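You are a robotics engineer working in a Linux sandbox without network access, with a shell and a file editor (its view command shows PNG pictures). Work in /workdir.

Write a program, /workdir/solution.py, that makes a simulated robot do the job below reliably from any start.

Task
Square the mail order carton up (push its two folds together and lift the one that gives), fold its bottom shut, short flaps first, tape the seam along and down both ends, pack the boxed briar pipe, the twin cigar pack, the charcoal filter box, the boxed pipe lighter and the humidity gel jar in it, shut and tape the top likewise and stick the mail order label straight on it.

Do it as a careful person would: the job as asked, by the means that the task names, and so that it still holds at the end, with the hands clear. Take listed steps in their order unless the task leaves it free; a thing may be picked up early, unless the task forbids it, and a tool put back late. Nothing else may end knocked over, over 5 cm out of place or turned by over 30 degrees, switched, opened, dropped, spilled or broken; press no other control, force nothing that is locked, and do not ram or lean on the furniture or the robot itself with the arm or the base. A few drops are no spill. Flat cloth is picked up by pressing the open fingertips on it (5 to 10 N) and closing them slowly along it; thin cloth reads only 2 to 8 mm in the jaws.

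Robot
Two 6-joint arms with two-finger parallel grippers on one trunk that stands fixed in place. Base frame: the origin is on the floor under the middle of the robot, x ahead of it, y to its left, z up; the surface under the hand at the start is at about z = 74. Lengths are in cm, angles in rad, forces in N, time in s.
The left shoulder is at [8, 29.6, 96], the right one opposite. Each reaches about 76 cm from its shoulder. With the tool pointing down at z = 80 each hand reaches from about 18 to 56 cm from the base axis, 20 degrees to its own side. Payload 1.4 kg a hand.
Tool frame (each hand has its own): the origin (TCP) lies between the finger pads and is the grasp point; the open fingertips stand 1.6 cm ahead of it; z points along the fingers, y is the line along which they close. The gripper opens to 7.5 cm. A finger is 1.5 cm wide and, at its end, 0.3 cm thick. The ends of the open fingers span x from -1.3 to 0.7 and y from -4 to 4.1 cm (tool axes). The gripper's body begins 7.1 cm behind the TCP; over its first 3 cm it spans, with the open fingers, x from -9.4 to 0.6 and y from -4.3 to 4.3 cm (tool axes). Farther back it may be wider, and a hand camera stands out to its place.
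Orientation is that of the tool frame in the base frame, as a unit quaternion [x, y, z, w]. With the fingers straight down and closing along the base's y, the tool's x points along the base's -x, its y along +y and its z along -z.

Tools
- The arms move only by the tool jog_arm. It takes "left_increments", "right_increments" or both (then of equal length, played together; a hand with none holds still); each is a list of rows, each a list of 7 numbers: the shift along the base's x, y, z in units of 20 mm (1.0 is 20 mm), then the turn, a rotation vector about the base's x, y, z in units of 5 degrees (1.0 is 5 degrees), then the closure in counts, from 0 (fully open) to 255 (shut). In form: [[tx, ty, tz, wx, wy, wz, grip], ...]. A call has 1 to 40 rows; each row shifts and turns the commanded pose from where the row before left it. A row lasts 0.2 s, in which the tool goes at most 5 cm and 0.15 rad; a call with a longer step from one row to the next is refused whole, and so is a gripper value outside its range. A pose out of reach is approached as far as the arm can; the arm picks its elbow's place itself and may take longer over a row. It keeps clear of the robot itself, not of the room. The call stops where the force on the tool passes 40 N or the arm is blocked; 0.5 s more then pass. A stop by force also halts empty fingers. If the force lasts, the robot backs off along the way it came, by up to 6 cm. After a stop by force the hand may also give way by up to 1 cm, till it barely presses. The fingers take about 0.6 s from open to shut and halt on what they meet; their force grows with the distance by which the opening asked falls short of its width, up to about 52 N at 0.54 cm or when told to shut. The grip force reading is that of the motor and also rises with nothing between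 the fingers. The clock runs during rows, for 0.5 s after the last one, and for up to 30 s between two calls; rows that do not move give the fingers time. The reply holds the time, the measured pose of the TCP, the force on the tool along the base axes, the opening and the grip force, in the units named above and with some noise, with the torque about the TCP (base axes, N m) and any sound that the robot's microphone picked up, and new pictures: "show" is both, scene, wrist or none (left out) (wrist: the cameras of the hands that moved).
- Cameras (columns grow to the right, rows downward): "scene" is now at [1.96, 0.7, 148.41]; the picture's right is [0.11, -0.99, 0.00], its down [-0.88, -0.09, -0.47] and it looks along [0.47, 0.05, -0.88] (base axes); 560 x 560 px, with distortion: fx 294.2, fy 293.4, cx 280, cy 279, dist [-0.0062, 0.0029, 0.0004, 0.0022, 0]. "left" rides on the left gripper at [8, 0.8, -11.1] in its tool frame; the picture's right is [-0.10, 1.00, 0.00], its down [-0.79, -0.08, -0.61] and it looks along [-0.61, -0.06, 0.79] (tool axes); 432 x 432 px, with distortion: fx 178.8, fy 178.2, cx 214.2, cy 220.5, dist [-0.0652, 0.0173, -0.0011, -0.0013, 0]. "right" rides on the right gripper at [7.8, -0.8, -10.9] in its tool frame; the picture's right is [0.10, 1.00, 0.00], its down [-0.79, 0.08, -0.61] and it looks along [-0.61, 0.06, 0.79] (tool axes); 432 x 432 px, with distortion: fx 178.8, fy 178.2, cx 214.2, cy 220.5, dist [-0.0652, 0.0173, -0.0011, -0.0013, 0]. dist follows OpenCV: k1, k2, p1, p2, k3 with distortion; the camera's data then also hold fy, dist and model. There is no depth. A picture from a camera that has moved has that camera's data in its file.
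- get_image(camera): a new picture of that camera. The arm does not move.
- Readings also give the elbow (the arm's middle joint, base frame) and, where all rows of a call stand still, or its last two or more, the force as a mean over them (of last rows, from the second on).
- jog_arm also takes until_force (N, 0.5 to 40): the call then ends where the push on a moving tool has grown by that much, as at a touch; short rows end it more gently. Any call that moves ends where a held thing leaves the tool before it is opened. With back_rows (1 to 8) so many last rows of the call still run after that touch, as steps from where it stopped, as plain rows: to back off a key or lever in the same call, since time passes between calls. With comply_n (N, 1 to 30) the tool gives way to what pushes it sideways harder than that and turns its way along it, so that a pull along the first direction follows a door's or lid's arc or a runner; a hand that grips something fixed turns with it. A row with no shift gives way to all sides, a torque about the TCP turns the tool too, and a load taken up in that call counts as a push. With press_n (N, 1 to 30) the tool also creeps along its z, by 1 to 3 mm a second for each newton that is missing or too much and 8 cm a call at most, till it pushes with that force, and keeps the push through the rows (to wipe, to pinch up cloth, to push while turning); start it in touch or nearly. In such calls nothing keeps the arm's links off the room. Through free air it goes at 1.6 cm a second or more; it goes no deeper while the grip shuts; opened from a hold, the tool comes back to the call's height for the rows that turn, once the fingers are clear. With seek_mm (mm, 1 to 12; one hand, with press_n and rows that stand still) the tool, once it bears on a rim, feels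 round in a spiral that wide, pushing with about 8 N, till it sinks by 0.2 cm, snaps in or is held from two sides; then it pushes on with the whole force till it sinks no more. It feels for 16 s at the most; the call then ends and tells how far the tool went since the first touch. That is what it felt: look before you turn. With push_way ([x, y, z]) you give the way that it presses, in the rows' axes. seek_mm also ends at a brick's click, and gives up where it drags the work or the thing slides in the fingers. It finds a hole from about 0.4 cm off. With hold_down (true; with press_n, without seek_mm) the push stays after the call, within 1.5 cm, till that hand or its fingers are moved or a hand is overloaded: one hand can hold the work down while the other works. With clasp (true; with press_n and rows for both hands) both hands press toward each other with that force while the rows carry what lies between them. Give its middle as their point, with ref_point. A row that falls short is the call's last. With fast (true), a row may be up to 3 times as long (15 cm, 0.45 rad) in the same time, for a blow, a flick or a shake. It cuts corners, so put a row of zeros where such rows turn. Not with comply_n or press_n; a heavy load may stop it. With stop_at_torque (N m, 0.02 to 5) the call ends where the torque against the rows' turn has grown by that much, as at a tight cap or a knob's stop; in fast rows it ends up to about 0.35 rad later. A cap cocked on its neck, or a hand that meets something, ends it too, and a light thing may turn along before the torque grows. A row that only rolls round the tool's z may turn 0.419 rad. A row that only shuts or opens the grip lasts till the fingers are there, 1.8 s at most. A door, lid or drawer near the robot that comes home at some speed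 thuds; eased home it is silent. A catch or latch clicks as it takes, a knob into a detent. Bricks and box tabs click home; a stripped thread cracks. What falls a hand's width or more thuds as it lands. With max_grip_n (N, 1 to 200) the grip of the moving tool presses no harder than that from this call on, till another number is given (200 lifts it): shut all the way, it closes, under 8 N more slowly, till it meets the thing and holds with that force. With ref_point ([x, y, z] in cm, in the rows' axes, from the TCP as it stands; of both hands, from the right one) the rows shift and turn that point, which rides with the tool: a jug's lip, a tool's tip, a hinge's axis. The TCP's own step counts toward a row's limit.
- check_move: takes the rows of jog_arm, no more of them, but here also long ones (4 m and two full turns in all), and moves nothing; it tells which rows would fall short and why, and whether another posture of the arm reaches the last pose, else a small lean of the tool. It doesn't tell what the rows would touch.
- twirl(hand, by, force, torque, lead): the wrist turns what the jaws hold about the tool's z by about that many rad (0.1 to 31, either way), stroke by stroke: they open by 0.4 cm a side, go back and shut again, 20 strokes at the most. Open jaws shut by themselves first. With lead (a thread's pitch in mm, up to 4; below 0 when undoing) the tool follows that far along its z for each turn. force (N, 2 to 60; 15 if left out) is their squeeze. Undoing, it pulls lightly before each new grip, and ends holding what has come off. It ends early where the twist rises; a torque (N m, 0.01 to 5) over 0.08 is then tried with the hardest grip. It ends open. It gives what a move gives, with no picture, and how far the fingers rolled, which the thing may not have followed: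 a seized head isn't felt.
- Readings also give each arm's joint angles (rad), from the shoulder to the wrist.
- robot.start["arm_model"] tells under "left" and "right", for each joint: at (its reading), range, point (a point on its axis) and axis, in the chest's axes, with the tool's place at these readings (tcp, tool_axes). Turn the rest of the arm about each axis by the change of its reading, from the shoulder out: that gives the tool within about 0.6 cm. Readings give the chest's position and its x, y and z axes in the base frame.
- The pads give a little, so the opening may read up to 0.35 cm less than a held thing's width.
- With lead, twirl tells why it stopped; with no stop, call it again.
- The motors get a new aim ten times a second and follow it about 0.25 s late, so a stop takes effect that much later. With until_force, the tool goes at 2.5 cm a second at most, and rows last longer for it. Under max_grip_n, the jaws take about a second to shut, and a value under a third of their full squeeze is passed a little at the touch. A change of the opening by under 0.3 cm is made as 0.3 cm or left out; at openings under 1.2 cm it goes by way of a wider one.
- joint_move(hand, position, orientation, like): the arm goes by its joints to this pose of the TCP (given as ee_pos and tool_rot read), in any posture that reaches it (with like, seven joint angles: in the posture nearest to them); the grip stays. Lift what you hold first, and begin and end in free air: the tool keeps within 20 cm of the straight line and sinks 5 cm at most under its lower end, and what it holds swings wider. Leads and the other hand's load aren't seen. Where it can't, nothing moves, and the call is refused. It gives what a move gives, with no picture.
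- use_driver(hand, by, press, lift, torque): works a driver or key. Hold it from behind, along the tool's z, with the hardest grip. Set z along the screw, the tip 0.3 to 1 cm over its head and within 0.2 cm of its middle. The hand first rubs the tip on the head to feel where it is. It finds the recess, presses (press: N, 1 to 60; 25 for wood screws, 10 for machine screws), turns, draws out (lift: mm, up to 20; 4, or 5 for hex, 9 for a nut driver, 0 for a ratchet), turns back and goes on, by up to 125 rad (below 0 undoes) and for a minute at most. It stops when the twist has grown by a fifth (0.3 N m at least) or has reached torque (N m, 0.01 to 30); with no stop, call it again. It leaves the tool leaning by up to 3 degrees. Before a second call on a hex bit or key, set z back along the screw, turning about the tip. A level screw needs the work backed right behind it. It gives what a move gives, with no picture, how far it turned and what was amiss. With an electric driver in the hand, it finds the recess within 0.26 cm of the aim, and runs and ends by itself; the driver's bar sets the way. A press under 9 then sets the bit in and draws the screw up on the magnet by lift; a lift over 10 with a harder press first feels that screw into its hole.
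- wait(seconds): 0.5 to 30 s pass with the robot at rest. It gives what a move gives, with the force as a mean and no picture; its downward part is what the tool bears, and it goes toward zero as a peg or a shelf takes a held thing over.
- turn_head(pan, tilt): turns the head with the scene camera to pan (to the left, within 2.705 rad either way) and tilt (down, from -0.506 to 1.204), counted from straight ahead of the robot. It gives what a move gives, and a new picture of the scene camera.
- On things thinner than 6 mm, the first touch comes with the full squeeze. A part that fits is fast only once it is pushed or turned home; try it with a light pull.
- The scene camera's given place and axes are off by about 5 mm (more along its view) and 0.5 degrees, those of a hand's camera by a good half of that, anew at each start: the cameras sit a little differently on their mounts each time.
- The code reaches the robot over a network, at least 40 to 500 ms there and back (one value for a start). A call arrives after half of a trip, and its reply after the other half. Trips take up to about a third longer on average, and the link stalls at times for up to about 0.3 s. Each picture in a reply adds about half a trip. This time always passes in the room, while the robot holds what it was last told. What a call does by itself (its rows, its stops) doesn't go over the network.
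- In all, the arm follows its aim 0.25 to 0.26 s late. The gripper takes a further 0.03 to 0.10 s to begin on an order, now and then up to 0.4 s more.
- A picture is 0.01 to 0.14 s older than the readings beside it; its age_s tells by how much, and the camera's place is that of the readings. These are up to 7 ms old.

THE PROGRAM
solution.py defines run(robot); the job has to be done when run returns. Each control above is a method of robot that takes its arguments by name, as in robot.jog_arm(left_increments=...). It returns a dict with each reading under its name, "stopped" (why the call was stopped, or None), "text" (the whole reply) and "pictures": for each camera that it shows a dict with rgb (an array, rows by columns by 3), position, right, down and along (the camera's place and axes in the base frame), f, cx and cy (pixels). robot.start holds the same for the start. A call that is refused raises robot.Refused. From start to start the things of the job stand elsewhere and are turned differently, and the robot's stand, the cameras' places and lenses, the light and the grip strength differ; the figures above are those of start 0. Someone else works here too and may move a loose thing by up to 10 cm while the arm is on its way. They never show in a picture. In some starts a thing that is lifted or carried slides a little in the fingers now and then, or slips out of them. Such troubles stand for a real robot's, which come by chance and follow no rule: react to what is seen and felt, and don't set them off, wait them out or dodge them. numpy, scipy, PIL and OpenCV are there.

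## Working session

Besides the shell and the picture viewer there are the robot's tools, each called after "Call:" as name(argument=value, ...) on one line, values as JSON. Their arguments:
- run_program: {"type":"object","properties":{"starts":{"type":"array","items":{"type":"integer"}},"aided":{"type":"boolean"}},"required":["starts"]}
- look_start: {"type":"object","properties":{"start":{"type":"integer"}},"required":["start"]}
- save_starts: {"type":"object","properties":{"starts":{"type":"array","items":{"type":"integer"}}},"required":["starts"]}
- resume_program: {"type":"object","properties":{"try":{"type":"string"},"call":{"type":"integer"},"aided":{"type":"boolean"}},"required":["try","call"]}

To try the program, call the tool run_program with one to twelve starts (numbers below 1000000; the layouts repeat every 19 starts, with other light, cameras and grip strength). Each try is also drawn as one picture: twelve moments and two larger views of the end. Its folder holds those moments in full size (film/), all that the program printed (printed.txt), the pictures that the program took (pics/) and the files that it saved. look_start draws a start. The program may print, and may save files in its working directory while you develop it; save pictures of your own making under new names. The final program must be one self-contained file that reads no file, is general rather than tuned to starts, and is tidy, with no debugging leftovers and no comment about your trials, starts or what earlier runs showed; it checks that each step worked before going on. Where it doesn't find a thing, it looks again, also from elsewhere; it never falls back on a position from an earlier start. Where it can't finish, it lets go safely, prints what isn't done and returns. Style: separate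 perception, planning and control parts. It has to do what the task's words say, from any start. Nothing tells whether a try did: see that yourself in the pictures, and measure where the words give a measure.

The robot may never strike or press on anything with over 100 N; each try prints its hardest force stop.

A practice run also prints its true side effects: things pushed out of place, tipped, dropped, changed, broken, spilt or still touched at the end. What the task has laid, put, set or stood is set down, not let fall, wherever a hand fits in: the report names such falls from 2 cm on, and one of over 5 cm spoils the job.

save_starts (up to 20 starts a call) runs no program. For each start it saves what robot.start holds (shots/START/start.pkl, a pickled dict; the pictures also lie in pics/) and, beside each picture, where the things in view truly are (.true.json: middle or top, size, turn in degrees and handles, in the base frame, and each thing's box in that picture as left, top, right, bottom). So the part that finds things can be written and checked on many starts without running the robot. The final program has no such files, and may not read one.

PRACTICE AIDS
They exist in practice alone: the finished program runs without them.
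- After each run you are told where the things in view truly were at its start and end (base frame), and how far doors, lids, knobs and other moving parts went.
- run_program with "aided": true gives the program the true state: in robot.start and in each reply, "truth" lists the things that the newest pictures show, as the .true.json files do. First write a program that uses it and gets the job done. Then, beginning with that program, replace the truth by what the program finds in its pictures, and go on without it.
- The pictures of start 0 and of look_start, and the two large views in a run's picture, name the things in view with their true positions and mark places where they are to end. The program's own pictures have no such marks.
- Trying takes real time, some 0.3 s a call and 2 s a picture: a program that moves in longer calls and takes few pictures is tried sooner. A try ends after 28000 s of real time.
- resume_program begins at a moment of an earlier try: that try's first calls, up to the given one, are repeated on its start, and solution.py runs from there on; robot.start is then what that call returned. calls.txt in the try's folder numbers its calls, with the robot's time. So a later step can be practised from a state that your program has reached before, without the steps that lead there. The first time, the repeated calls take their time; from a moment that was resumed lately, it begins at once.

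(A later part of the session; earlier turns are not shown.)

```bash
cd /workdir && cat src/80_job.py
```

```text
# ======================================================================================
# The job
# ======================================================================================

class Job(Worker):
    def __init__(self, robot):
        super().__init__(robot)
        self.layout = self.gun_rest = None
        self.used = set()

    def steps(self):
        """The job's parts, each with the steps that it takes."""
        step = functools.partial
        folds = self.fold_left_flap, self.fold_right_flap, self.fold_near_flap, self.fold_far_flap
        return {"look round": [self.get_ready], "make room": [self.lay_out, *[self.make_room] * 2],
                "square the carton up": [self.square_up],
                "fold the bottom shut": [step(fold, BOTTOM) for fold in (self.stand_up, *folds)],
                "tape the bottom": [step(self.tape, BOTTOM)],
                "turn the carton over": [self.lay_down, step(self.stand_up, TOP)],
                **{f"pack the {name}": [step(self.pack, name)] for name in SLOTS},
                "fold the top shut": [step(fold, TOP) for fold in folds], "tape the top": [step(self.tape, TOP)],
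                "stick the label on": [self.stick_label], "put the tape gun back": [self.return_gun]}

    def attempt(self, step):
        """Tries a step up to four times; after trouble it lets go and looks what is where."""
        for tries_left in (3, 2, 1, 0):
            try:
                return step()
            except Trouble as trouble:
                print(f"Trouble: {trouble}.")
                self.let_go()
                if not tries_left:
                    raise
                if self.world.carton:
                    self.find_carton(loose=1 if self.world.carton.shear > 80 else 10)
                self.find(*(name for name in SHAPES if name not in {LEAFLET, *self.world.places, *self.used}))

    def note(self, **changes):
        self.world.carton = self.world.carton.but(**changes)

    def lay_out(self):
        self.layout, self.gun_rest = Layout(self.world, self.arms), self.world.places[GUN]

    def make_room(self):
        for name in sorted(GOODS, key=lambda name: norm(self.world.places[name].at() - self.arms[LEFT].shoulder)):
            if not (self.layout.is_aside(name) and self.layout.is_handy(name)):
                self.stage(name)

    def stage(self, name):
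        """Brings a good into the left hand's reach, and then to a better spot."""
        for _ in range(4):
            if self.layout.is_in_reach(name):
                break
            plan = self.layout.plan_handover(name)
            if plan:
                self.shift(name, *plan)
                self.park(*SIDE)
                break
            self.draw_nearer(name)
        plan = self.layout.plan_staging(name)
        if plan:
            self.shift(name, *plan)
            self.park(*SIDE)
            self.find(name)

    def draw_nearer(self, name):
        gesture, toward = self.layout.plan_rake(name)
        way, = self.approach(name, lambda: replace(self.world.places[name], yaw=toward.yaw), gesture)
        self.body.move(**{gesture.hand: way["enter"]}, speed=6)
        self.body.settle(gesture.hand)
        self.body.move(**{gesture.hand: way["draw"] + way["leave"]}, speed=5)
        self.park(*SIDE)
        self.find(name)

    def finger_span(self):
        return norm(self.body.left.pose().point - self.body.right.pose().point)

    def square_up(self):
        if self.world.carton and self.world.carton.shear < 8:
            self.world.places[FLAT], self.world.carton = self.world.carton.place, None
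        if self.world.carton:
            left, right = self.approach(CARTON, lambda: self.world.carton.place, *(
                push_fold(hand, round(self.world.carton.shear)).only("enter", "land", "open") for hand in SIDE))
            self.body.move(left["enter"] + left["land"], right["enter"] + right["land"], speed=5)
        else:
            left, right = self.crack_folds()
            self.world.carton = Carton(self.layout.opening, lying=True, shear=20)
            self.used.add(FLAT)
        self.guesses = [self.world.carton.but(shear=OPENED_SHEAR)]
        self.body.move(left["crack"][-1:] + left["open"], right["crack"][-1:] + right["open"], speed=7, hold=10)
        self.body.move(left["leave"], right["leave"], speed=6)
        self.note(shear=OPENED_SHEAR)
        self.guesses = [self.world.carton.but(shear=20)]
        self.find_carton(loose=15)
        expect(self.world.carton.shear > 38, "the carton has not opened")

    def crack_folds(self):
        """Takes the flat carton by its folds to its place, and pushes them together until they give."""
        place = self.layout.opening
        left, right = self.approach(FLAT, lambda: self.world.places[FLAT], *(
            push_fold(hand).only("enter", "land", costs=self.rate(push_fold(hand).only("carry", "open"), place, FLAT)) for hand in SIDE))
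        self.body.move(left["enter"], right["enter"], speed=5)
        self.body.settle(*SIDE)
        self.body.move(left["land"], right["land"], speed=5)
        del self.world.places[FLAT]
        self.expect_folds_held()
        self.body.move(left.gliding("carry", place), right.gliding("carry", place), speed=5)
        left, right = left.at(place), right.at(place)
        for push_left, push_right, hold in zip(left["push"], right["push"], itertools.count(4, 6)):
            self.expect_folds_held()
            self.body.move(left["carry"] + [push_left], right["carry"] + [push_right], hold=hold)
            self.expect_folds_held()
            self.body.move(left["crack"], right["crack"], speed=6, hold=2)
            if self.finger_span() < LENGTH + WIDTH - 1.7:
                return left, right
        self.body.move(left["land"][::-1], right["land"][::-1], speed=5)
        raise Trouble("the folds did not give")

    def expect_folds_held(self):
        expect(self.finger_span() > LENGTH + WIDTH - 3, "the fingers have slid over the folds")

    def stand_up(self, end):
        """Swings the lying carton up by a flap."""
        carton, target, hand = self.world.carton, self.layout.setting[end], self.body.right
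        if not carton.lying:
            return
        start, = self.approach(CARTON, lambda: flap_lift(self.world.carton)[1], self.layout.lift_to_setting(carton, end))
        self.body.move(right=start["enter"], speed=6)
        self.body.move(right=start["hook"], speed=4, hold=3)
        self.body.move(right=start["raise"], speed=6, hold=3)
        expect(0.1 < hand.width < 1, "the flap is not in the fingers")
        parts = np.linspace(0, 1, len(start["swing"]))
        ways = [start.at(start.place.toward(target.sub(flap_lift(carton)[2]), part)) for part in parts]
        middle = target.sub(WIDTH / 2 * (1 - sind(carton.shear)), WIDTH / 2 * cosd(carton.shear))
        hand.cargo = Cargo.of([], ways[-1]["set"][-1], CARTON_WEIGHT, middle.at(up=carton.height - WALL / 2))
        self.guesses = [carton.but(place=middle, lying=lying) for lying in (False, True)]
        self.body.move(right=[way["swing"][k] for k, way in enumerate(ways)], speed=8)
        hand.cargo = Cargo()
        self.body.move(right=ways[-1]["set"], speed=5)
        for _ in range(3):
            leaning = target.local(target.at() + hand.miss)[0]
            if abs(leaning) > 0.35:
                self.body.move(right=hand.aim.moved(target.at(2.5 * leaning) - target.at()), speed=5)
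                middle = middle.sub(2.5 * leaning)
        self.note(place=middle, lying=False)
        self.guesses, self.pinched[RIGHT] = [], hold_far_flap().way(start.style, self.rim())
        self.release(RIGHT)
        self.find_carton(loose=8 if end == BOTTOM else 1)

    def glide(self, hand, place):
        """Draws the carton to another place by the flap that a hand holds."""
        way = self.pinched[hand]
        rim = replace(place, z=way.place.z)
        aims = way.gliding("rest", rim)
        self.body.move(**{hand: [aim.but(force=2.5 * Z) for aim in aims] + aims[-1:]}, speed=6)
        self.note(place=place)
        self.pinched[hand] = way.at(rim)

    def push_against_hold(self, hand, aims, **options):
        """Moves a hand, while the other one, which holds the carton, takes up its push."""
        holder = self.other(hand)
        self.body.move(**{hand: aims, holder.name: [holder.aim.but(force=holder.aim.force * Z - aim.force * (0.8, 0.8, 0))
                                                    for aim in aims]}, **options)

    def push_flap(self, gesture):
        """Goes on as the flap gives, and pushes harder where it rubs."""
        hand, holder = self.body.hands[gesture.hand], self.other(gesture.hand)
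        way, = self.approach(CARTON, self.rim, gesture)
        self.body.move(**{hand.name: way["enter"]}, speed=7)
        for aim in way["fold"]:
            for more in (0, 3, 6):
                self.push_against_hold(hand.name, [aim.but(force=aim.force + more * unit(aim.force))], speed=5)
                lag = (holder.miss * (1, 1, 0) - hand.miss) @ unit(aim.force)
                if lag < 1.2:
                    break
            if lag > 3:
                break
        self.push_against_hold(hand.name, way["leave"] if lag < 3 else way["leave"][-1:])
        expect(lag < 2, "a flap did not fold")

    def fold_left_flap(self, end):
        """The first flap also holds the walls square."""
        place = self.layout.folding[end]
        costs = hold_far_flap().only("rest").rate(self.arms[RIGHT], standing(place, end).rim, self.world.obstacles())
        self.pinch(hold_far_flap().only("enter", costs=costs))
        self.guesses = [self.world.carton]
        self.push_flap(fold_short_flap(LEFT, DEEPEST_FOLD[end], min(self.world.carton.shear, 90)))
        self.note(shear=88, upper=(0, 0, 0, SPRING_BACK * DEEPEST_FOLD[end]))
        self.glide(RIGHT, place)
        expect(self.see_carton(), "the carton is not square")

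    def hold_near_flap(self):
        return self.pinch(pinch_near_flap(max(round(self.world.carton.upper[0]), 0)))

    def fold_right_flap(self, end):
        self.hold_near_flap()
        self.release(RIGHT)
        self.push_flap(fold_short_flap(RIGHT, DEEPEST_FOLD[end]))
        self.note(upper=(0, SPRING_BACK * DEEPEST_FOLD[end]) * 2)

    def fold_near_flap(self, end):
        """The right hand holds the short flaps down until the near flap lies over them."""
        pinch = self.hold_near_flap()
        bridge, = self.approach(CARTON, self.rim, bridge_short_flaps())
        self.body.move(right=bridge["enter"] + bridge["press"], speed=5)
        self.body.move(pinch["half"], speed=5)
        folded = norm(self.body.left.miss) < 2.5
        self.body.move(right=bridge["leave"], speed=8)
        expect(folded, f"the near {end} flap did not fold")
        self.body.move(pinch["fold"], speed=5)
        self.note(upper=(50, 86, 0, 86))

    def fold_far_flap(self, end):
        self.body.move(self.hold_near_flap()["fold"][-1], speed=5)
        self.push_flap(draw_far_flap())
        self.note(upper=AJAR)
        self.park(RIGHT)
        self.bring_to_taping(end)
        expect(min(self.world.carton.upper) > 25, "the long flaps are not folded")

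    def bring_to_taping(self, end):
        carton, place = self.world.carton, self.layout.taping[end].sub(*PRESSING_OFFSET[end])
        if LEFT in self.pinched or carton.upper[0] < 60 and not carton.place.is_near(place, 3.5, 7):
            self.body.move(self.hold_near_flap()["rest"], speed=5)
            self.glide(LEFT, place)
            self.release(LEFT)
            self.find_carton()

    def fetch_gun(self):
        self.find(GUN)
        if self.rate(take_gun(True), self.world.places[GUN], GUN).min() > 0.6:
            plan = self.layout.plan_gun_turn()
            if plan:
                self.shift(GUN, *plan)
        self.pick(GUN, take_gun(True))

    def hold_shut(self):
        press, = self.approach(CARTON, self.rim, beside_tape_gun(press_long_flaps(), self.arms, self.rim()))
        self.body.move(press["enter"], speed=6)
        for aim in press["press"]:
            self.body.move(aim, speed=3)
            if self.body.left.miss[2] > 1.2:
                self.body.move([aim.moved(press.place.at(left=slide) - press.place.at()) for slide in (2.5, -2.5, 0)], speed=4)
        expect(abs(self.body.left.miss[2]) < 1.5, "the long flaps are not held shut")
        self.note(upper=CLOSED)
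        return press

    def roll_tape(self, way, *parts):
        """Runs the gun on, and tells whether tape was heard to come off the roll."""
        self.body.heard = ""
        for part in parts:
            self.body.move(right=way[part], speed=4)
        return "rip" in self.body.heard

    def mount_edge(self, way):
        """Sets the roller on the top just past the wall, which it has felt; farther in if it slides off."""
        wall = way.place.sub(left=max(way.place.local(way.place.at() + self.body.right.miss)[1] - 0.4, 0))
        for inward in (0, 1.5, 3):
            self.body.move(right=way.at(wall)["first edge"] + way.at(wall.sub(left=inward))["landing"], speed=4)
            if self.body.right.miss[2] > -1.4:
                break

    def tape(self, end):
        self.bring_to_taping(end)
        self.fetch_gun()
        press = self.hold_shut()
        way, = self.approach(CARTON, self.rim, run_tape(gun_grip()).only("enter"))
        laid = [self.roll_tape(way, "enter", "first wall")]
        self.mount_edge(way)
        laid += [self.roll_tape(way, "first half")]
        self.body.move(press["leave"])
        steady, = self.approach(CARTON, self.rim, beside_tape_gun(steady_carton(), self.arms, self.rim()))
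        way = way.at(self.rim())
        laid += [self.roll_tape(way, "second half")]
        self.body.move(steady["press"], speed=5)
        laid += [self.roll_tape(way, "second edge", "second wall", "cut", "leave")]
        cut = "snap" in self.body.heard
        self.body.move(steady["leave"])
        self.park(LEFT)
        self.set_down(RIGHT)
        self.guesses = [self.world.carton.but(upper=AJAR)]
        self.find_carton()
        expect(all(laid) and cut and min(self.world.carton.upper) > 75, f"the {end} is not taped from end to end")

    def lay_down(self):
        """Lets the carton swing onto its side."""
        if self.world.carton.lying:
            return
        place = self.layout.lying
        left, right = self.approach(CARTON, lambda: self.world.carton.place, *(
            tongs(hand).only("enter", costs=tongs(hand).only("lower").rate(self.arms[hand], place)) for hand in SIDE))
        self.body.move(left["enter"] + left["lift"], right["enter"] + right["lift"], speed=6)
        left, right = left.at(place), right.at(place)
        self.guesses, self.world.carton = [self.world.carton], Carton(place, lying=True, lower=CLOSED)
        self.body.move(left["lower"], right["lower"], speed=6)
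        self.body.move(left["leave"], right["leave"], speed=6)
        self.find_carton()
        expect(self.world.carton.lying, "the carton does not lie on its side")

    def pack(self, name):
        if not self.layout.is_handy(name):
            self.stage(name)
        gesture, turns = packing_grasp(name, self.arms[LEFT], self.world.carton)
        style = self.pick(name, gesture)
        way, = self.approach(CARTON, lambda: self.world.carton.place.sub(*SLOTS[name]).sub(yaw=turns[style]),
                             gesture.in_style(style).only("carry"))
        self.put(LEFT, way["set"])
        self.used.add(name)
        self.sight(LEFT)
        self.find_carton()

    def label_spot(self):
        return self.rim().sub(*LABEL_SPOT)

    def stick_label(self):
        self.find(FEEDER)
        gesture = carry_label().only("enter", "peel", costs=self.rate(carry_label().only("lay", "rub"), self.label_spot()))
        way, = self.approach(FEEDER, lambda: self.world.places[FEEDER].sub(up=FEEDER_HEIGHT), gesture)
        self.body.move(right=way["enter"], speed=5)
        self.body.settle(RIGHT)
        self.body.grip(RIGHT)
        self.body.move(right=way["peel"], speed=4)
        self.sight(RIGHT)
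        way, = self.approach(CARTON, self.label_spot, gesture.in_style(way.style).only("lay"))
        self.body.move(right=way["lay"], speed=4)
        self.body.settle(RIGHT)
        for aim in way["pin"]:
            self.body.move(right=aim, speed=3, hold=1)
            self.sight(RIGHT)
        self.body.move(right=way["rub"] + way["leave"], speed=5)
        self.sight(RIGHT)
        self.find_carton()
        label = fit_label(*self.look(), self.label_spot())
        expect(label and label.is_near(self.label_spot(), 4, 10), "the label is not straight on the carton")

    def return_gun(self):
        self.find(GUN)
        if not self.world.places[GUN].is_near(self.gun_rest, 3, 20):
            self.shift(GUN, take_gun(False).only(costs=self.rate(take_gun(False), self.gun_rest, GUN)), self.gun_rest)
        self.park(*SIDE)


def run(robot):
    job = Job(robot)
    parts = job.steps()
    for done, steps in enumerate(parts.values()):
        try:
            for step in steps:
                job.attempt(step)
        except (Trouble, robot.Refused) as trouble:
            print(f"Stopped: {trouble}. Not done: {'; '.join(list(parts)[done:])}.")
            return
    print("The carton is packed, taped and labelled.")
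```

```bash
cd /workdir && cat src/70_skills.py src/50_layout.py
```

```text
# ======================================================================================
# Skills: looking, travelling and carrying
# ======================================================================================

CARTON = "carton"
HOME = {LEFT: np.array([-0.3, -0.61, 1.93, 0.89, 1.38, -0.14]), RIGHT: np.array([-0.96, -0.61, 1.93, 0.89, 1.38, -0.14])}
GAZES = [(-0.15, 1.0, {}), (-0.6, 1.1, {RIGHT: 1.5}), (0.3, 0.95, {LEFT: -0.66})]
CALIBRATION_POSTURES = np.array([[-0.08, 0.28, 1.31, 1.38, 1.25, 1.16], [0.21, -0.26, 2.37, 0.56, 1.78, 0.77],
                                 [0.62, -0.07, 1.6, 1.4, 1.98, 0.37], [0.62, -0.26, 2.16, 1.09, 1.83, -1.2]])
GOODS_GRIP, GOODS_WEIGHT, CARTON_WEIGHT, HANDLE_WIDTH = 14, 0.6, 1.1, 2.2


def holds(hand, name):
    return abs(hand.width - (HANDLE_WIDTH if name == GUN else SHAPES[name].size[1])) < 0.9


class Worker:
    def __init__(self, robot):
        self.body, self.world = Body(robot), World()
        self.carried, self.pinched, self.guesses = {}, {}, []

    @property
    def arms(self):
        return {name: hand.arm for name, hand in self.body.hands.items()}

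    def other(self, hand):
        return self.body.right if hand == LEFT else self.body.left

    def sight(self, hand):
        return Sight(hand, self.body.picture(hand), self.body.hands[hand].readings)

    def look(self, *hands):
        """Views of the scene camera and of the given hands' cameras."""
        errors = self.world.errors
        return [corrected(self.body.picture("scene"), errors["scene"])] + [self.sight(hand).corrected(errors[hand]) for hand in hands]

    def find(self, *names):
        """Searches with the hands parked; for what is missing, again with the head and the arms turned."""
        missing = self.world.survey(*self.look(), names)
        if not missing:
            return
        parked = [hand for hand in SIDE if self.is_parked(hand)]
        for pan, tilt, turns in GAZES[1:] + GAZES[:1]:
            self.body.turn_head(pan, tilt)
            if parked:
                self.body.swing({hand: [HOME[hand] + turns.get(hand, 0) * np.eye(6)[0]] for hand in parked})
            missing = missing and self.world.survey(*self.look(), missing)
        expect(not set(missing) - {LEAFLET}, "not found: " + ", ".join(missing))

    def get_ready(self):
        self.body.swing({hand: [HOME[hand]] for hand in SIDE})
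        self.body.turn_head(*GAZES[0][:2])
        self.find(*SHAPES)
        scene, before, sights = self.body.picture("scene"), dict(self.world.places), []
        for posture in CALIBRATION_POSTURES:
            self.body.swing({hand: [posture] for hand in SIDE})
            sights += [self.sight(hand) for hand in SIDE]
        self.body.swing({hand: [HOME[hand]] for hand in SIDE})
        self.find(*SHAPES)
        marks = {name: before[name] for name in (FLAT, PIPE, FILTERS, LIGHTER, JAR)
                 if norm(before[name].at() - self.world.places[name].at()) < 0.6}
        errors = calibrate(scene, sights, marks) if FLAT in marks else None
        expect(errors, "the cameras could not be calibrated")
        self.world.errors = errors
        for name, hand in self.body.hands.items():
            hand.recalibrate(calibrated_arm(name, errors[name]))
        self.find(*SHAPES)

    def see_carton(self, loose=1.0):
        """Looks with the scene camera and, failing that, with the hands' cameras too."""
        held = [box for hand in self.body.hands.values() for box in hand.held_boxes()]
        guesses, self.guesses = self.guesses, []
        return any(self.world.follow_carton([view.without(held, 4) for view in self.look(*hands)], loose, guesses)
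                   for hands in ((), SIDE))

    def find_carton(self, loose=1.0):
        self.park(*SIDE)
        expect(self.see_carton(loose), "the carton is not as it was left")

    def go(self, name, goal, opening=None):
        hand = self.body.hands[name]
        route = plan_route(hand.arm, hand.wanted, goal, max(hand.width, opening or 0), hand.cargo.balls,
                           self.world.obstacles(carton=True), self.other(name).balls())
        if route is None:
            raise Trouble(f"the {name} arm finds no free way")
        self.body.swing({name: route}, opening, 0.6 if hand.cargo.weight else 1.0)

    def travel(self, hand, aim):
        self.go(hand, self.arms[hand].reach(aim), aim.opening)

    def is_parked(self, hand):
        return np.allclose(self.body.hands[hand].wanted, HOME[hand], atol=0.15)

    def park(self, *hands):
        for hand in hands:
            if not self.is_parked(hand):
                self.go(hand, HOME[hand])

    def rate(self, gesture, place, thing=CARTON):
        handled = self.world.boards if thing == CARTON else self.world.places[thing].put(SHAPES[thing].bounds) * (thing == FEEDER)
        return gesture.rate(self.arms[gesture.hand], place, self.world.obstacles((thing,), thing != CARTON),
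                            handled, self.other(gesture.hand).balls())

    def choose(self, gesture, place, thing=CARTON):
        costs = self.rate(gesture, place, thing)
        if costs.min() > HOPELESS:
            raise Trouble(f"the {gesture.hand} hand cannot get at the {thing}")
        return costs.argmin()

    def approach(self, thing, where, *gestures):
        """Takes the hands to the start of the gestures, looks again, and follows a thing that has been moved.

        where() gives the gestures' frame. Gives the gestures' ways.
        """
        hands = [gesture.hand for gesture in gestures]
        for _ in range(3):
            place = where()
            styles = [self.choose(gesture, place, thing) for gesture in gestures]
            for gesture, style in zip(gestures, styles):
                self.travel(gesture.hand, gesture.way(style, place)[gesture.rated[0]][0])
            if thing == CARTON:
                self.see_carton()
            elif not self.world.confirm(self.look(*hands), thing):
                self.park(*hands)
                self.find(thing)
                continue
            if where().is_near(place, 2.5, 10):
                return [gesture.way(style, where()) for gesture, style in zip(gestures, styles)]
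        raise Trouble(f"the {thing} is not where it was seen")

    def pick(self, name, gesture):
        """Lifts a good or the gun, and gives the style in which it is held."""
        hand = self.body.hands[gesture.hand]
        way, = self.approach(name, lambda: self.world.places[name], gesture)
        above, grip = way["enter"]
        self.body.move(**{hand.name: [above, grip]}, speed=7)
        self.body.settle(hand.name)
        self.body.grip(hand.name, force=HARDEST_GRIP if name == GUN else GOODS_GRIP)
        place = self.world.places.pop(name)
        expect(holds(hand, name), f"the {name} is not in the fingers")
        weight, centre = (GUN_WEIGHT, GUN_CENTRE) if name == GUN else (GOODS_WEIGHT, ZERO)
        hand.cargo = Cargo.of(place.put(SHAPES[name].bounds), grip, weight, place.at(*centre))
        self.carried[hand.name] = name, way
        self.body.move(**{hand.name: above.but(opening=SHUT)}, speed=7)
        expect(holds(hand, name), f"the {name} has left the fingers")
        return way.style

    def put(self, hand, aims):
        """Lowers what a hand carries through the aims until it bears on its rest, and lets go."""
        (name, _), hand, rest = self.carried[hand], self.body.hands[hand], aims[-1]
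        expect(holds(hand, name), f"the {name} has left the fingers")
        down = [aim.but(opening=SHUT) for aim in (*aims[:-1], rest.moved(Z))]
        self.body.move(**{hand.name: down}, speed=7)
        self.body.settle(hand.name)
        self.body.move(**{hand.name: rest.but(opening=SHUT, force=-2 * Z)}, speed=3)
        hand.cargo = Cargo()
        del self.carried[hand.name]
        self.body.move(**{hand.name: rest.but(opening=SHUT, force=-Z)}, hold=2)
        self.body.grip(hand.name, rest.opening)
        self.body.move(**{hand.name: aims[::-1]}, speed=7)

    def set_down(self, hand, spot=None):
        """Sets what a hand carries on a spot, or back where it was."""
        name, way = self.carried[hand]
        way = way.at(spot or way.place)
        self.travel(hand, way["enter"][0].but(opening=SHUT))
        self.put(hand, way["enter"])
        self.world.places[name] = way.place

    def shift(self, name, gesture, spot):
        self.pick(name, gesture)
        self.set_down(gesture.hand, spot)

    def rim(self):
        return self.world.carton.rim

    def pinch(self, gesture):
        """Takes hold of a flap of the standing carton, unless the hand has it already. Gives the gesture's way."""
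        if gesture.hand not in self.pinched:
            way, = self.approach(CARTON, self.rim, gesture)
            self.body.move(**{gesture.hand: way["enter"]}, speed=6)
            expect(0.1 < self.body.grip(gesture.hand) < 1, "the flap is not in the fingers")
            self.pinched[gesture.hand] = way
        return self.pinched[gesture.hand]

    def release(self, hand):
        if hand in self.pinched:
            leave = self.pinched.pop(hand)["leave"]
            self.body.grip(hand, leave[0].opening)
            self.body.move(**{hand: leave}, speed=7)

    def let_go(self):
        """Eases all pushes, backs the hands off, puts back what they carry and parks them."""
        hands = self.body.hands
        self.carried = {name: load for name, load in self.carried.items() if holds(hands[name], load[0])}
        self.pinched = {}
        empty = [name for name in hands if name not in self.carried and not self.is_parked(name)]
        for name in empty:
            hands[name].cargo = Cargo()
        moves = [self.body.relax]
        for move, names in ((self.back_off, empty), (self.park, empty), (self.set_down, self.carried), (self.park, SIDE)):
            moves += [functools.partial(move, name) for name in names]
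        for move in moves:
            with contextlib.suppress(Trouble):
                move()

    def back_off(self, name):
        def room(aim):
            centres, radii = hand.arm.balls(hand.arm.reach(aim), hand.width)
            return min((gaps(centres, self.world.obstacles()) - radii).min(), 1.0)

        hand = self.body.hands[name]
        if hand.width > 0.1:
            self.body.grip(name, min(hand.width + 2.5, WIDE))
        ways_out = [hand.aim.backed(back).moved(up * Z) for back, up in ((5, 0), (3, 4), (0, 5))]
        self.body.move(**{name: max(ways_out, key=room)}, speed=5)

# ======================================================================================
# Planning: the layout of the work
# ======================================================================================

BOTTOM, TOP = "bottom", "top"
CLOSED, AJAR = (90, 90, 90, 90), (40, 86, 44, 86)
OPENED_SHEAR = 48
# The carton slides into its taping place as its long flaps are pressed shut.
PRESSING_OFFSET = {BOTTOM: (2.2, -2.0, 6), TOP: (0.5, -0.8, 2)}
DEEPEST_FOLD, SPRING_BACK = {BOTTOM: 140, TOP: 110}, 0.53
ORIGIN = Place(0, 0, 0, 0)
BLOCK = corners((-WIDTH / 2, WIDTH / 2), (-LENGTH / 2, LENGTH / 2), (0, WALL + FLAP))
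LYING_BLOCK = corners((-WALL / 2 - FLAP, WALL / 2), (-LENGTH / 2, LENGTH / 2), (0, WIDTH))


def standing(place, end):
    """The square carton that stands with the given end up and open."""
    return Carton(place, lower=CLOSED if end == TOP else (0, 0, 0, 0))


@functools.lru_cache(maxsize=None)
def slot_grasp(name):
    """The left hand's grasps, each at the cost of fitting the hand into the carton at the good's slot."""
    gesture, carton = grasp(LEFT, name), standing(ORIGIN, TOP)
    balls, rooms = hand_balls(SIDE[LEFT], SHAPES[name].size[1] + 1), []
    for style in range(len(gesture.ways)):
        aims = gesture.way(style, ORIGIN.sub(*SLOTS[name]))["set"]
        rooms.append((gaps(np.array([aim.tcp + balls[:, :3] @ aim.axes.T for aim in aims]), carton.solids) - balls[:, 3]).min())
    return gesture.only(costs=gesture.costs + shortfall(np.array(rooms) + 0.3, 1.0))


def packing_grasp(name, arm, carton):
    """The grasps with which a good can be set into its slot, and for each how the good is turned there."""
    gesture, slot = grasp(LEFT, name), carton.place.sub(*SLOTS[name])
    turns = np.unique([style["yaw"] for style in gesture.styles])
    costs = np.array([gesture.only("set").rate(arm, slot.sub(yaw=yaw), TRUNK, carton.solids) for yaw in turns])
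    return gesture.only("enter", costs=costs.min(0) * (1 + 4 * (costs.min(0) > costs.min() + 1))), turns[costs.argmin(0)]


def flap_lift(carton):
    """The gesture that stands the lying carton up, its frame, and that frame's offset from the new place."""
    back, height = carton.height - WALL / 2, WIDTH * sind(carton.shear) + 1.5 * BOARD
    return lift_flap(back, height), carton.place.sub(left=-WIDTH * cosd(carton.shear)), WIDTH / 2 + 0.2 - back - height


def beside_tape_gun(gesture, arms, rim):
    """A gesture of the left hand, at the cost of staying clear of the gun's run. Arms that push need more room."""
    run, pressing = run_tape(gun_grip()), gesture is press_long_flaps()
    early = [("press", 1.0, ("enter", "first wall", "first half"))]
    late = [("enter", 2.5, ("second half",)), ("press", 4.5, ("second edge", "second wall", "cut", "leave"))]
    for part, margin, meanwhile in early if pressing else late:
        centres, radii = run.only(*meanwhile).swept(arms[RIGHT], rim, 0)
        gesture = gesture.only("enter", costs=gesture.only(part).rate(arms[LEFT], rim, other=(centres, radii + margin * (radii > 0))))
    return gesture


def near(place):
    return lambda spot: norm(spot.at() - place.at()) / 60 + abs(spot.yaw - place.yaw) / 200


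class Layout:
    """Where the carton is opened, set up, folded, taped and laid down, and the room that this takes."""

    def __init__(self, world, arms):
        self.world, self.arms = world, arms
        self.setting, self.folding, self.taping, self.berths, self.busy = {}, {}, {}, {}, []
        for end in (BOTTOM, TOP):
            rim = (0, 0, 0, standing(ORIGIN, end).height)
            gestures = [hold_far_flap().only("rest"), pinch_near_flap(), fold_short_flap(RIGHT, DEEPEST_FOLD[end]),
                        bridge_short_flaps(), draw_far_flap()]
            self.folding[end] = self.reserve([BLOCK], range(0, 31, 5), [(gesture, rim) for gesture in gestures])
            demands = [(hold_far_flap(), rim), (fold_short_flap(LEFT, DEEPEST_FOLD[end]), rim)]
            demands += [(slot_grasp(name).only("set"), slot) for name, slot in SLOTS.items() if end == TOP]
            self.setting[end] = self.reserve([BLOCK], range(-30, 31, 5), demands, bias=near(self.folding[end]))
            before = (*PRESSING_OFFSET[end], rim[3])
            demands = [(pinch_near_flap().only("rest", "leave"), before), (press_long_flaps(), before),
                       *((run_tape(gun_grip()), np.add(rim, (0, 0, turned, 0))) for turned in (0, 5 if end == BOTTOM else 2))]
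            demands += {BOTTOM: [(tongs(hand).only("enter"), ()) for hand in SIDE],
                        TOP: [(carry_label().only("lay", "rub"), np.add(rim, LABEL_SPOT))]}[end]
            blocks = [BLOCK, *ORIGIN.sub(*PRESSING_OFFSET[end]).put([BLOCK])]
            self.taping[end] = self.reserve(blocks, range(40, 62, 3), demands, functools.partial(self.steadying, end), bias=self.crossing)
        lift = self.lift_to_setting(Carton(ORIGIN, lying=True, lower=CLOSED), TOP)
        demands = [(tongs(hand).only("lower", costs=tongs(hand).only("enter").rate(arms[hand], self.taping[BOTTOM])), ())
                   for hand in SIDE] + [(lift, ())]
        self.lying = self.reserve([LYING_BLOCK], range(-10, 41, 10), demands, bias=near(self.taping[BOTTOM].toward(self.setting[TOP], 0.5)))
        self.opening = self.reserve_for_opening(world.places[FLAT])
        for name in (CIGARS, PIPE):
            self.berths[name] = self.reserve_berth(name)

    def crossing(self, spot):
        """The cost of a seam that points at the left arm, so that the tape gun ends its run there."""
        return 1.2 * shortfall(spot.local(self.arms[LEFT].shoulder)[0] + 4, 20)

    def steadying(self, end, spot):
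        return beside_tape_gun(steady_carton(), self.arms, standing(spot.sub(yaw=-3), end).rim).costs.min()

    def room_for_goods(self, spots):
        return TABLE_SIZE[1] / 2 - self.world.table.local(np.array([spot.at() for spot in spots]))[:, 1]

    def reserve(self, blocks, yaws, demands, extra=None, support=None, bias=None):
        spots, obstacles = spots_around(np.arange(34, 52, 2), np.arange(-24, 13, 2), yaws), self.world.obstacles(but=(FLAT, *GOODS))
        costs = footing(self.world, spots, blocks, obstacles, support=support)
        for name in GOODS:
            costs += [0.15 * (gaps(self.world.places[name].at(), spot.put(blocks)) < 6) for spot in spots]
        costs += 0.5 * shortfall(self.room_for_goods(spots), 48)
        if bias:
            costs += [bias(spot) for spot in spots]
        place, _ = choose_place(spots, costs, demands, self.arms, obstacles, extra)
        self.keep_clear(place.put(blocks), [(gesture, place.sub(*offset)) for gesture, offset in demands])
        return place

    def lift_to_setting(self, carton, end):
        """The lift of the lying carton, at the cost of setting it down in its place."""
        rim, obstacles = standing(self.setting[end], end).rim, self.world.obstacles(but=(FLAT, *GOODS))
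        return flap_lift(carton)[0].only(costs=hold_far_flap().only("rest").rate(self.arms[RIGHT], rim, obstacles))

    def reserve_for_opening(self, flat):
        lying = Carton(ORIGIN, lying=True, shear=OPENED_SHEAR)
        lift, (_, start, ahead) = self.lift_to_setting(lying, BOTTOM), flap_lift(lying)
        demands = [(push_fold(hand).only("carry", "crack", "open", "leave"), ()) for hand in SIDE] + [(lift, tuple(start))]
        sheet, back = SHAPES[FLAT].bounds, lying.height - WALL / 2
        obstacles = self.world.obstacles(but=(FLAT, *GOODS))

        def on_the_way(spot):
            return max(push_fold(hand).only("carry").rate(self.arms[hand], flat.toward(spot, part), obstacles).min()
                       for hand in SIDE for part in (0.25, 0.5, 0.75))

        place = self.reserve(sheet, range(-30, 21, 5), demands, on_the_way, corners((-6, back), (-12, 12), (0,)), bias=near(flat))
        edge = corners((back - 6, back), (-LENGTH / 2, LENGTH), (3, 5))
        sweep = [place.sub(*start).toward(self.setting[BOTTOM].sub(ahead), part).put([edge])[0] for part in np.linspace(0.2, 1, 5)]
        self.keep_clear(sweep + flat.toward(place, 0.5).put(sheet) + self.setting[BOTTOM].sub(left=5).put([BLOCK]),
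                        [(push_fold(hand).only("enter", "land"), flat.toward(place, part)) for hand in SIDE for part in (0, 0.5)])
        return place

    def keep_clear(self, boxes, gestures):
        points = filled(boxes, 2.5)
        self.busy.append(np.c_[points, np.full(len(points), 1.0)])
        for gesture, place in gestures:
            arm = self.arms[gesture.hand]
            style = gesture.rate(arm, place, self.world.obstacles(but=(FLAT, *GOODS))).argmin()
            self.busy.append(np.c_[gesture.swept(arm, place, style)])

    def staging_spots(self, name):
        spots = spots_around(np.arange(20, 68, 2.5), np.arange(4, 62, 2.5), (0,) if name == JAR else range(-90, 90, 30))
        return [spot for spot in spots if self.world.room_on_table(spot.at()) > 3]

    def reserve_berth(self, name):
        """Keeps room for a long box, from where it can be packed."""
        spots, obstacles = [self.world.places[name]] + self.staging_spots(name), self.world.obstacles(but=(FLAT, *GOODS))
        costs = 3 * self.hindrance(name, spots) + footing(self.world, spots, SHAPES[name].bounds, obstacles)
        costs[1:] += 0.3 + self.room_for_goods(spots[1:]) / 100
        obstacles += self.setting[TOP].put([BLOCK])
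        return choose_place(spots, costs, [(self.grasp_for_packing(name), ())], self.arms, obstacles)[0]

    def hindrance(self, name, spots):
        """How much a good is in the way of the work, or of another good's berth, on each spot."""
        berths = [filled(spot.put(SHAPES[other].bounds), 2.5) for other, spot in self.berths.items() if other != name]
        balls = np.vstack(self.busy + [np.pad(points, ((0, 0), (0, 1))) for points in berths])
        balls = balls[balls[:, 2] - balls[:, 3] < TABLE_Z + 7]
        return np.array([shortfall((gaps(balls[:, :3], spot.put(SHAPES[name].bounds)) - balls[:, 3]).min(), 3.0) for spot in spots])

    def grasp_for_packing(self, name):
        return packing_grasp(name, self.arms[LEFT], standing(self.setting[TOP], TOP))[0]

    def is_aside(self, name):
        return self.hindrance(name, [self.world.places[name]])[0] < 0.4

    def is_handy(self, name):
        """Whether a good can be packed from where it lies."""
        gesture, obstacles = self.grasp_for_packing(name), self.world.obstacles(but=(FLAT, name)) + self.setting[TOP].put([BLOCK])
        return gesture.rate(self.arms[LEFT], self.world.places[name], obstacles).min() < gesture.costs.min() + 0.7

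    def plan_shift(self, name, gesture, spots, costs, next_gesture, slack=DOABLE):
        """A spot to which the gesture can carry a thing, and at which the next gesture is done well."""
        arm, obstacles = self.arms[gesture.hand], self.world.obstacles(but=(name,), carton=True)
        taken = gesture.only(costs=gesture.rate(arm, self.world.places[name], obstacles))
        if taken.costs.min() > DOABLE:
            return None
        if spots[0].z > TABLE_Z:
            obstacles = self.world.obstacles(but=(name, FLAT))
        costs = costs + footing(self.world, spots, SHAPES[name].bounds, obstacles, room=3.2)
        spot, cost = choose_place(spots, costs, [(taken, ()), (next_gesture, ())], self.arms, obstacles)
        if cost > taken.costs.min() + next_gesture.costs.min() + slack:
            return None
        return gesture.only(costs=gesture.rate(arm, spot, obstacles)), spot

    def plan_staging(self, name):
        """Puts a good aside, if the carton is still flat, and best where it is handy for packing."""
        place, take, early = self.world.places[name], grasp(LEFT, name, level=False).only("enter"), FLAT in self.world.places
        spots = self.staging_spots(name)
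        costs = 3 * early * self.hindrance(name, spots) + [norm(spot.at() - place.at()) / 300 for spot in spots]
        plan = self.plan_shift(name, take, spots, costs, self.grasp_for_packing(name), slack=0.9)
        if plan or early and self.is_aside(name):
            return plan
        slack = 3 * self.hindrance(name, [place])[0] if early else DOABLE
        return self.plan_shift(name, take, spots, costs, take if early else self.grasp_for_packing(name), slack)

    def plan_handover(self, name):
        """The right hand lays a good on the flat carton, within the left one's reach."""
        if FLAT not in self.world.places:
            return None
        spots = spots_around(range(-4, 9, 3), range(-10, 9, 3), (0,) if name == JAR else range(-90, 90, 30))
        spots = [self.world.places[FLAT].sub(*spot, up=0.9) for spot in spots]
        return self.plan_shift(name, grasp(RIGHT, name, level=False).only("enter"), spots, 0, grasp(LEFT, name).only("enter"))

    def is_in_reach(self, name):
        obstacles = self.world.obstacles(but=(name,), carton=True)
        return grasp(LEFT, name, level=False).only("enter").rate(self.arms[LEFT], self.world.places[name], obstacles).min() < DOABLE

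    def plan_rake(self, name):
        """The gesture that draws a good nearer, and its frame."""
        place, plans = self.world.places[name], []
        for hand, turned in itertools.product(SIDE, range(-45, 46, 15)):
            toward = replace(place, yaw=heading(place.at() - self.arms[hand].shoulder) + turned)
            length, width, height = SHAPES[name].size
            askew = 0 if name == JAR else toward.yaw - place.yaw
            gesture = rake(hand, 0.5 / max(abs(cosd(askew)) / length, abs(sind(askew)) / width), height)
            cost = gesture.rate(self.arms[hand], toward, self.world.obstacles(but=(name,), carton=True)).min()
            drawn = [Place(*(toward.at(-way)[:2]), place.yaw) for way in (2, 4)]
            cost += 0.1 * footing(self.world, drawn, SHAPES[name].bounds, self.world.obstacles(but=(name,)), room=1).sum()
            plans.append((cost + 0.5 * abs(cosd(askew)) + 0.3 * (hand == RIGHT), gesture, toward))
        return min(plans, key=lambda plan: plan[0])[1:]

    def plan_gun_turn(self):
        """Turns the gun so that the hand can take it as it has to for taping."""
        gun = self.world.places[GUN]
        spots = spots_around(gun.x + np.arange(-12, 7, 2), gun.y + np.arange(-10, 9, 2), gun.yaw + np.arange(0, 91, 6))
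        away = np.array([norm(spot.at() - gun.at()) / 60 + (spot.yaw - gun.yaw) / 300 for spot in spots])
        return self.plan_shift(GUN, take_gun(False), spots, away + self.hindrance(GUN, spots), take_gun(True))
```

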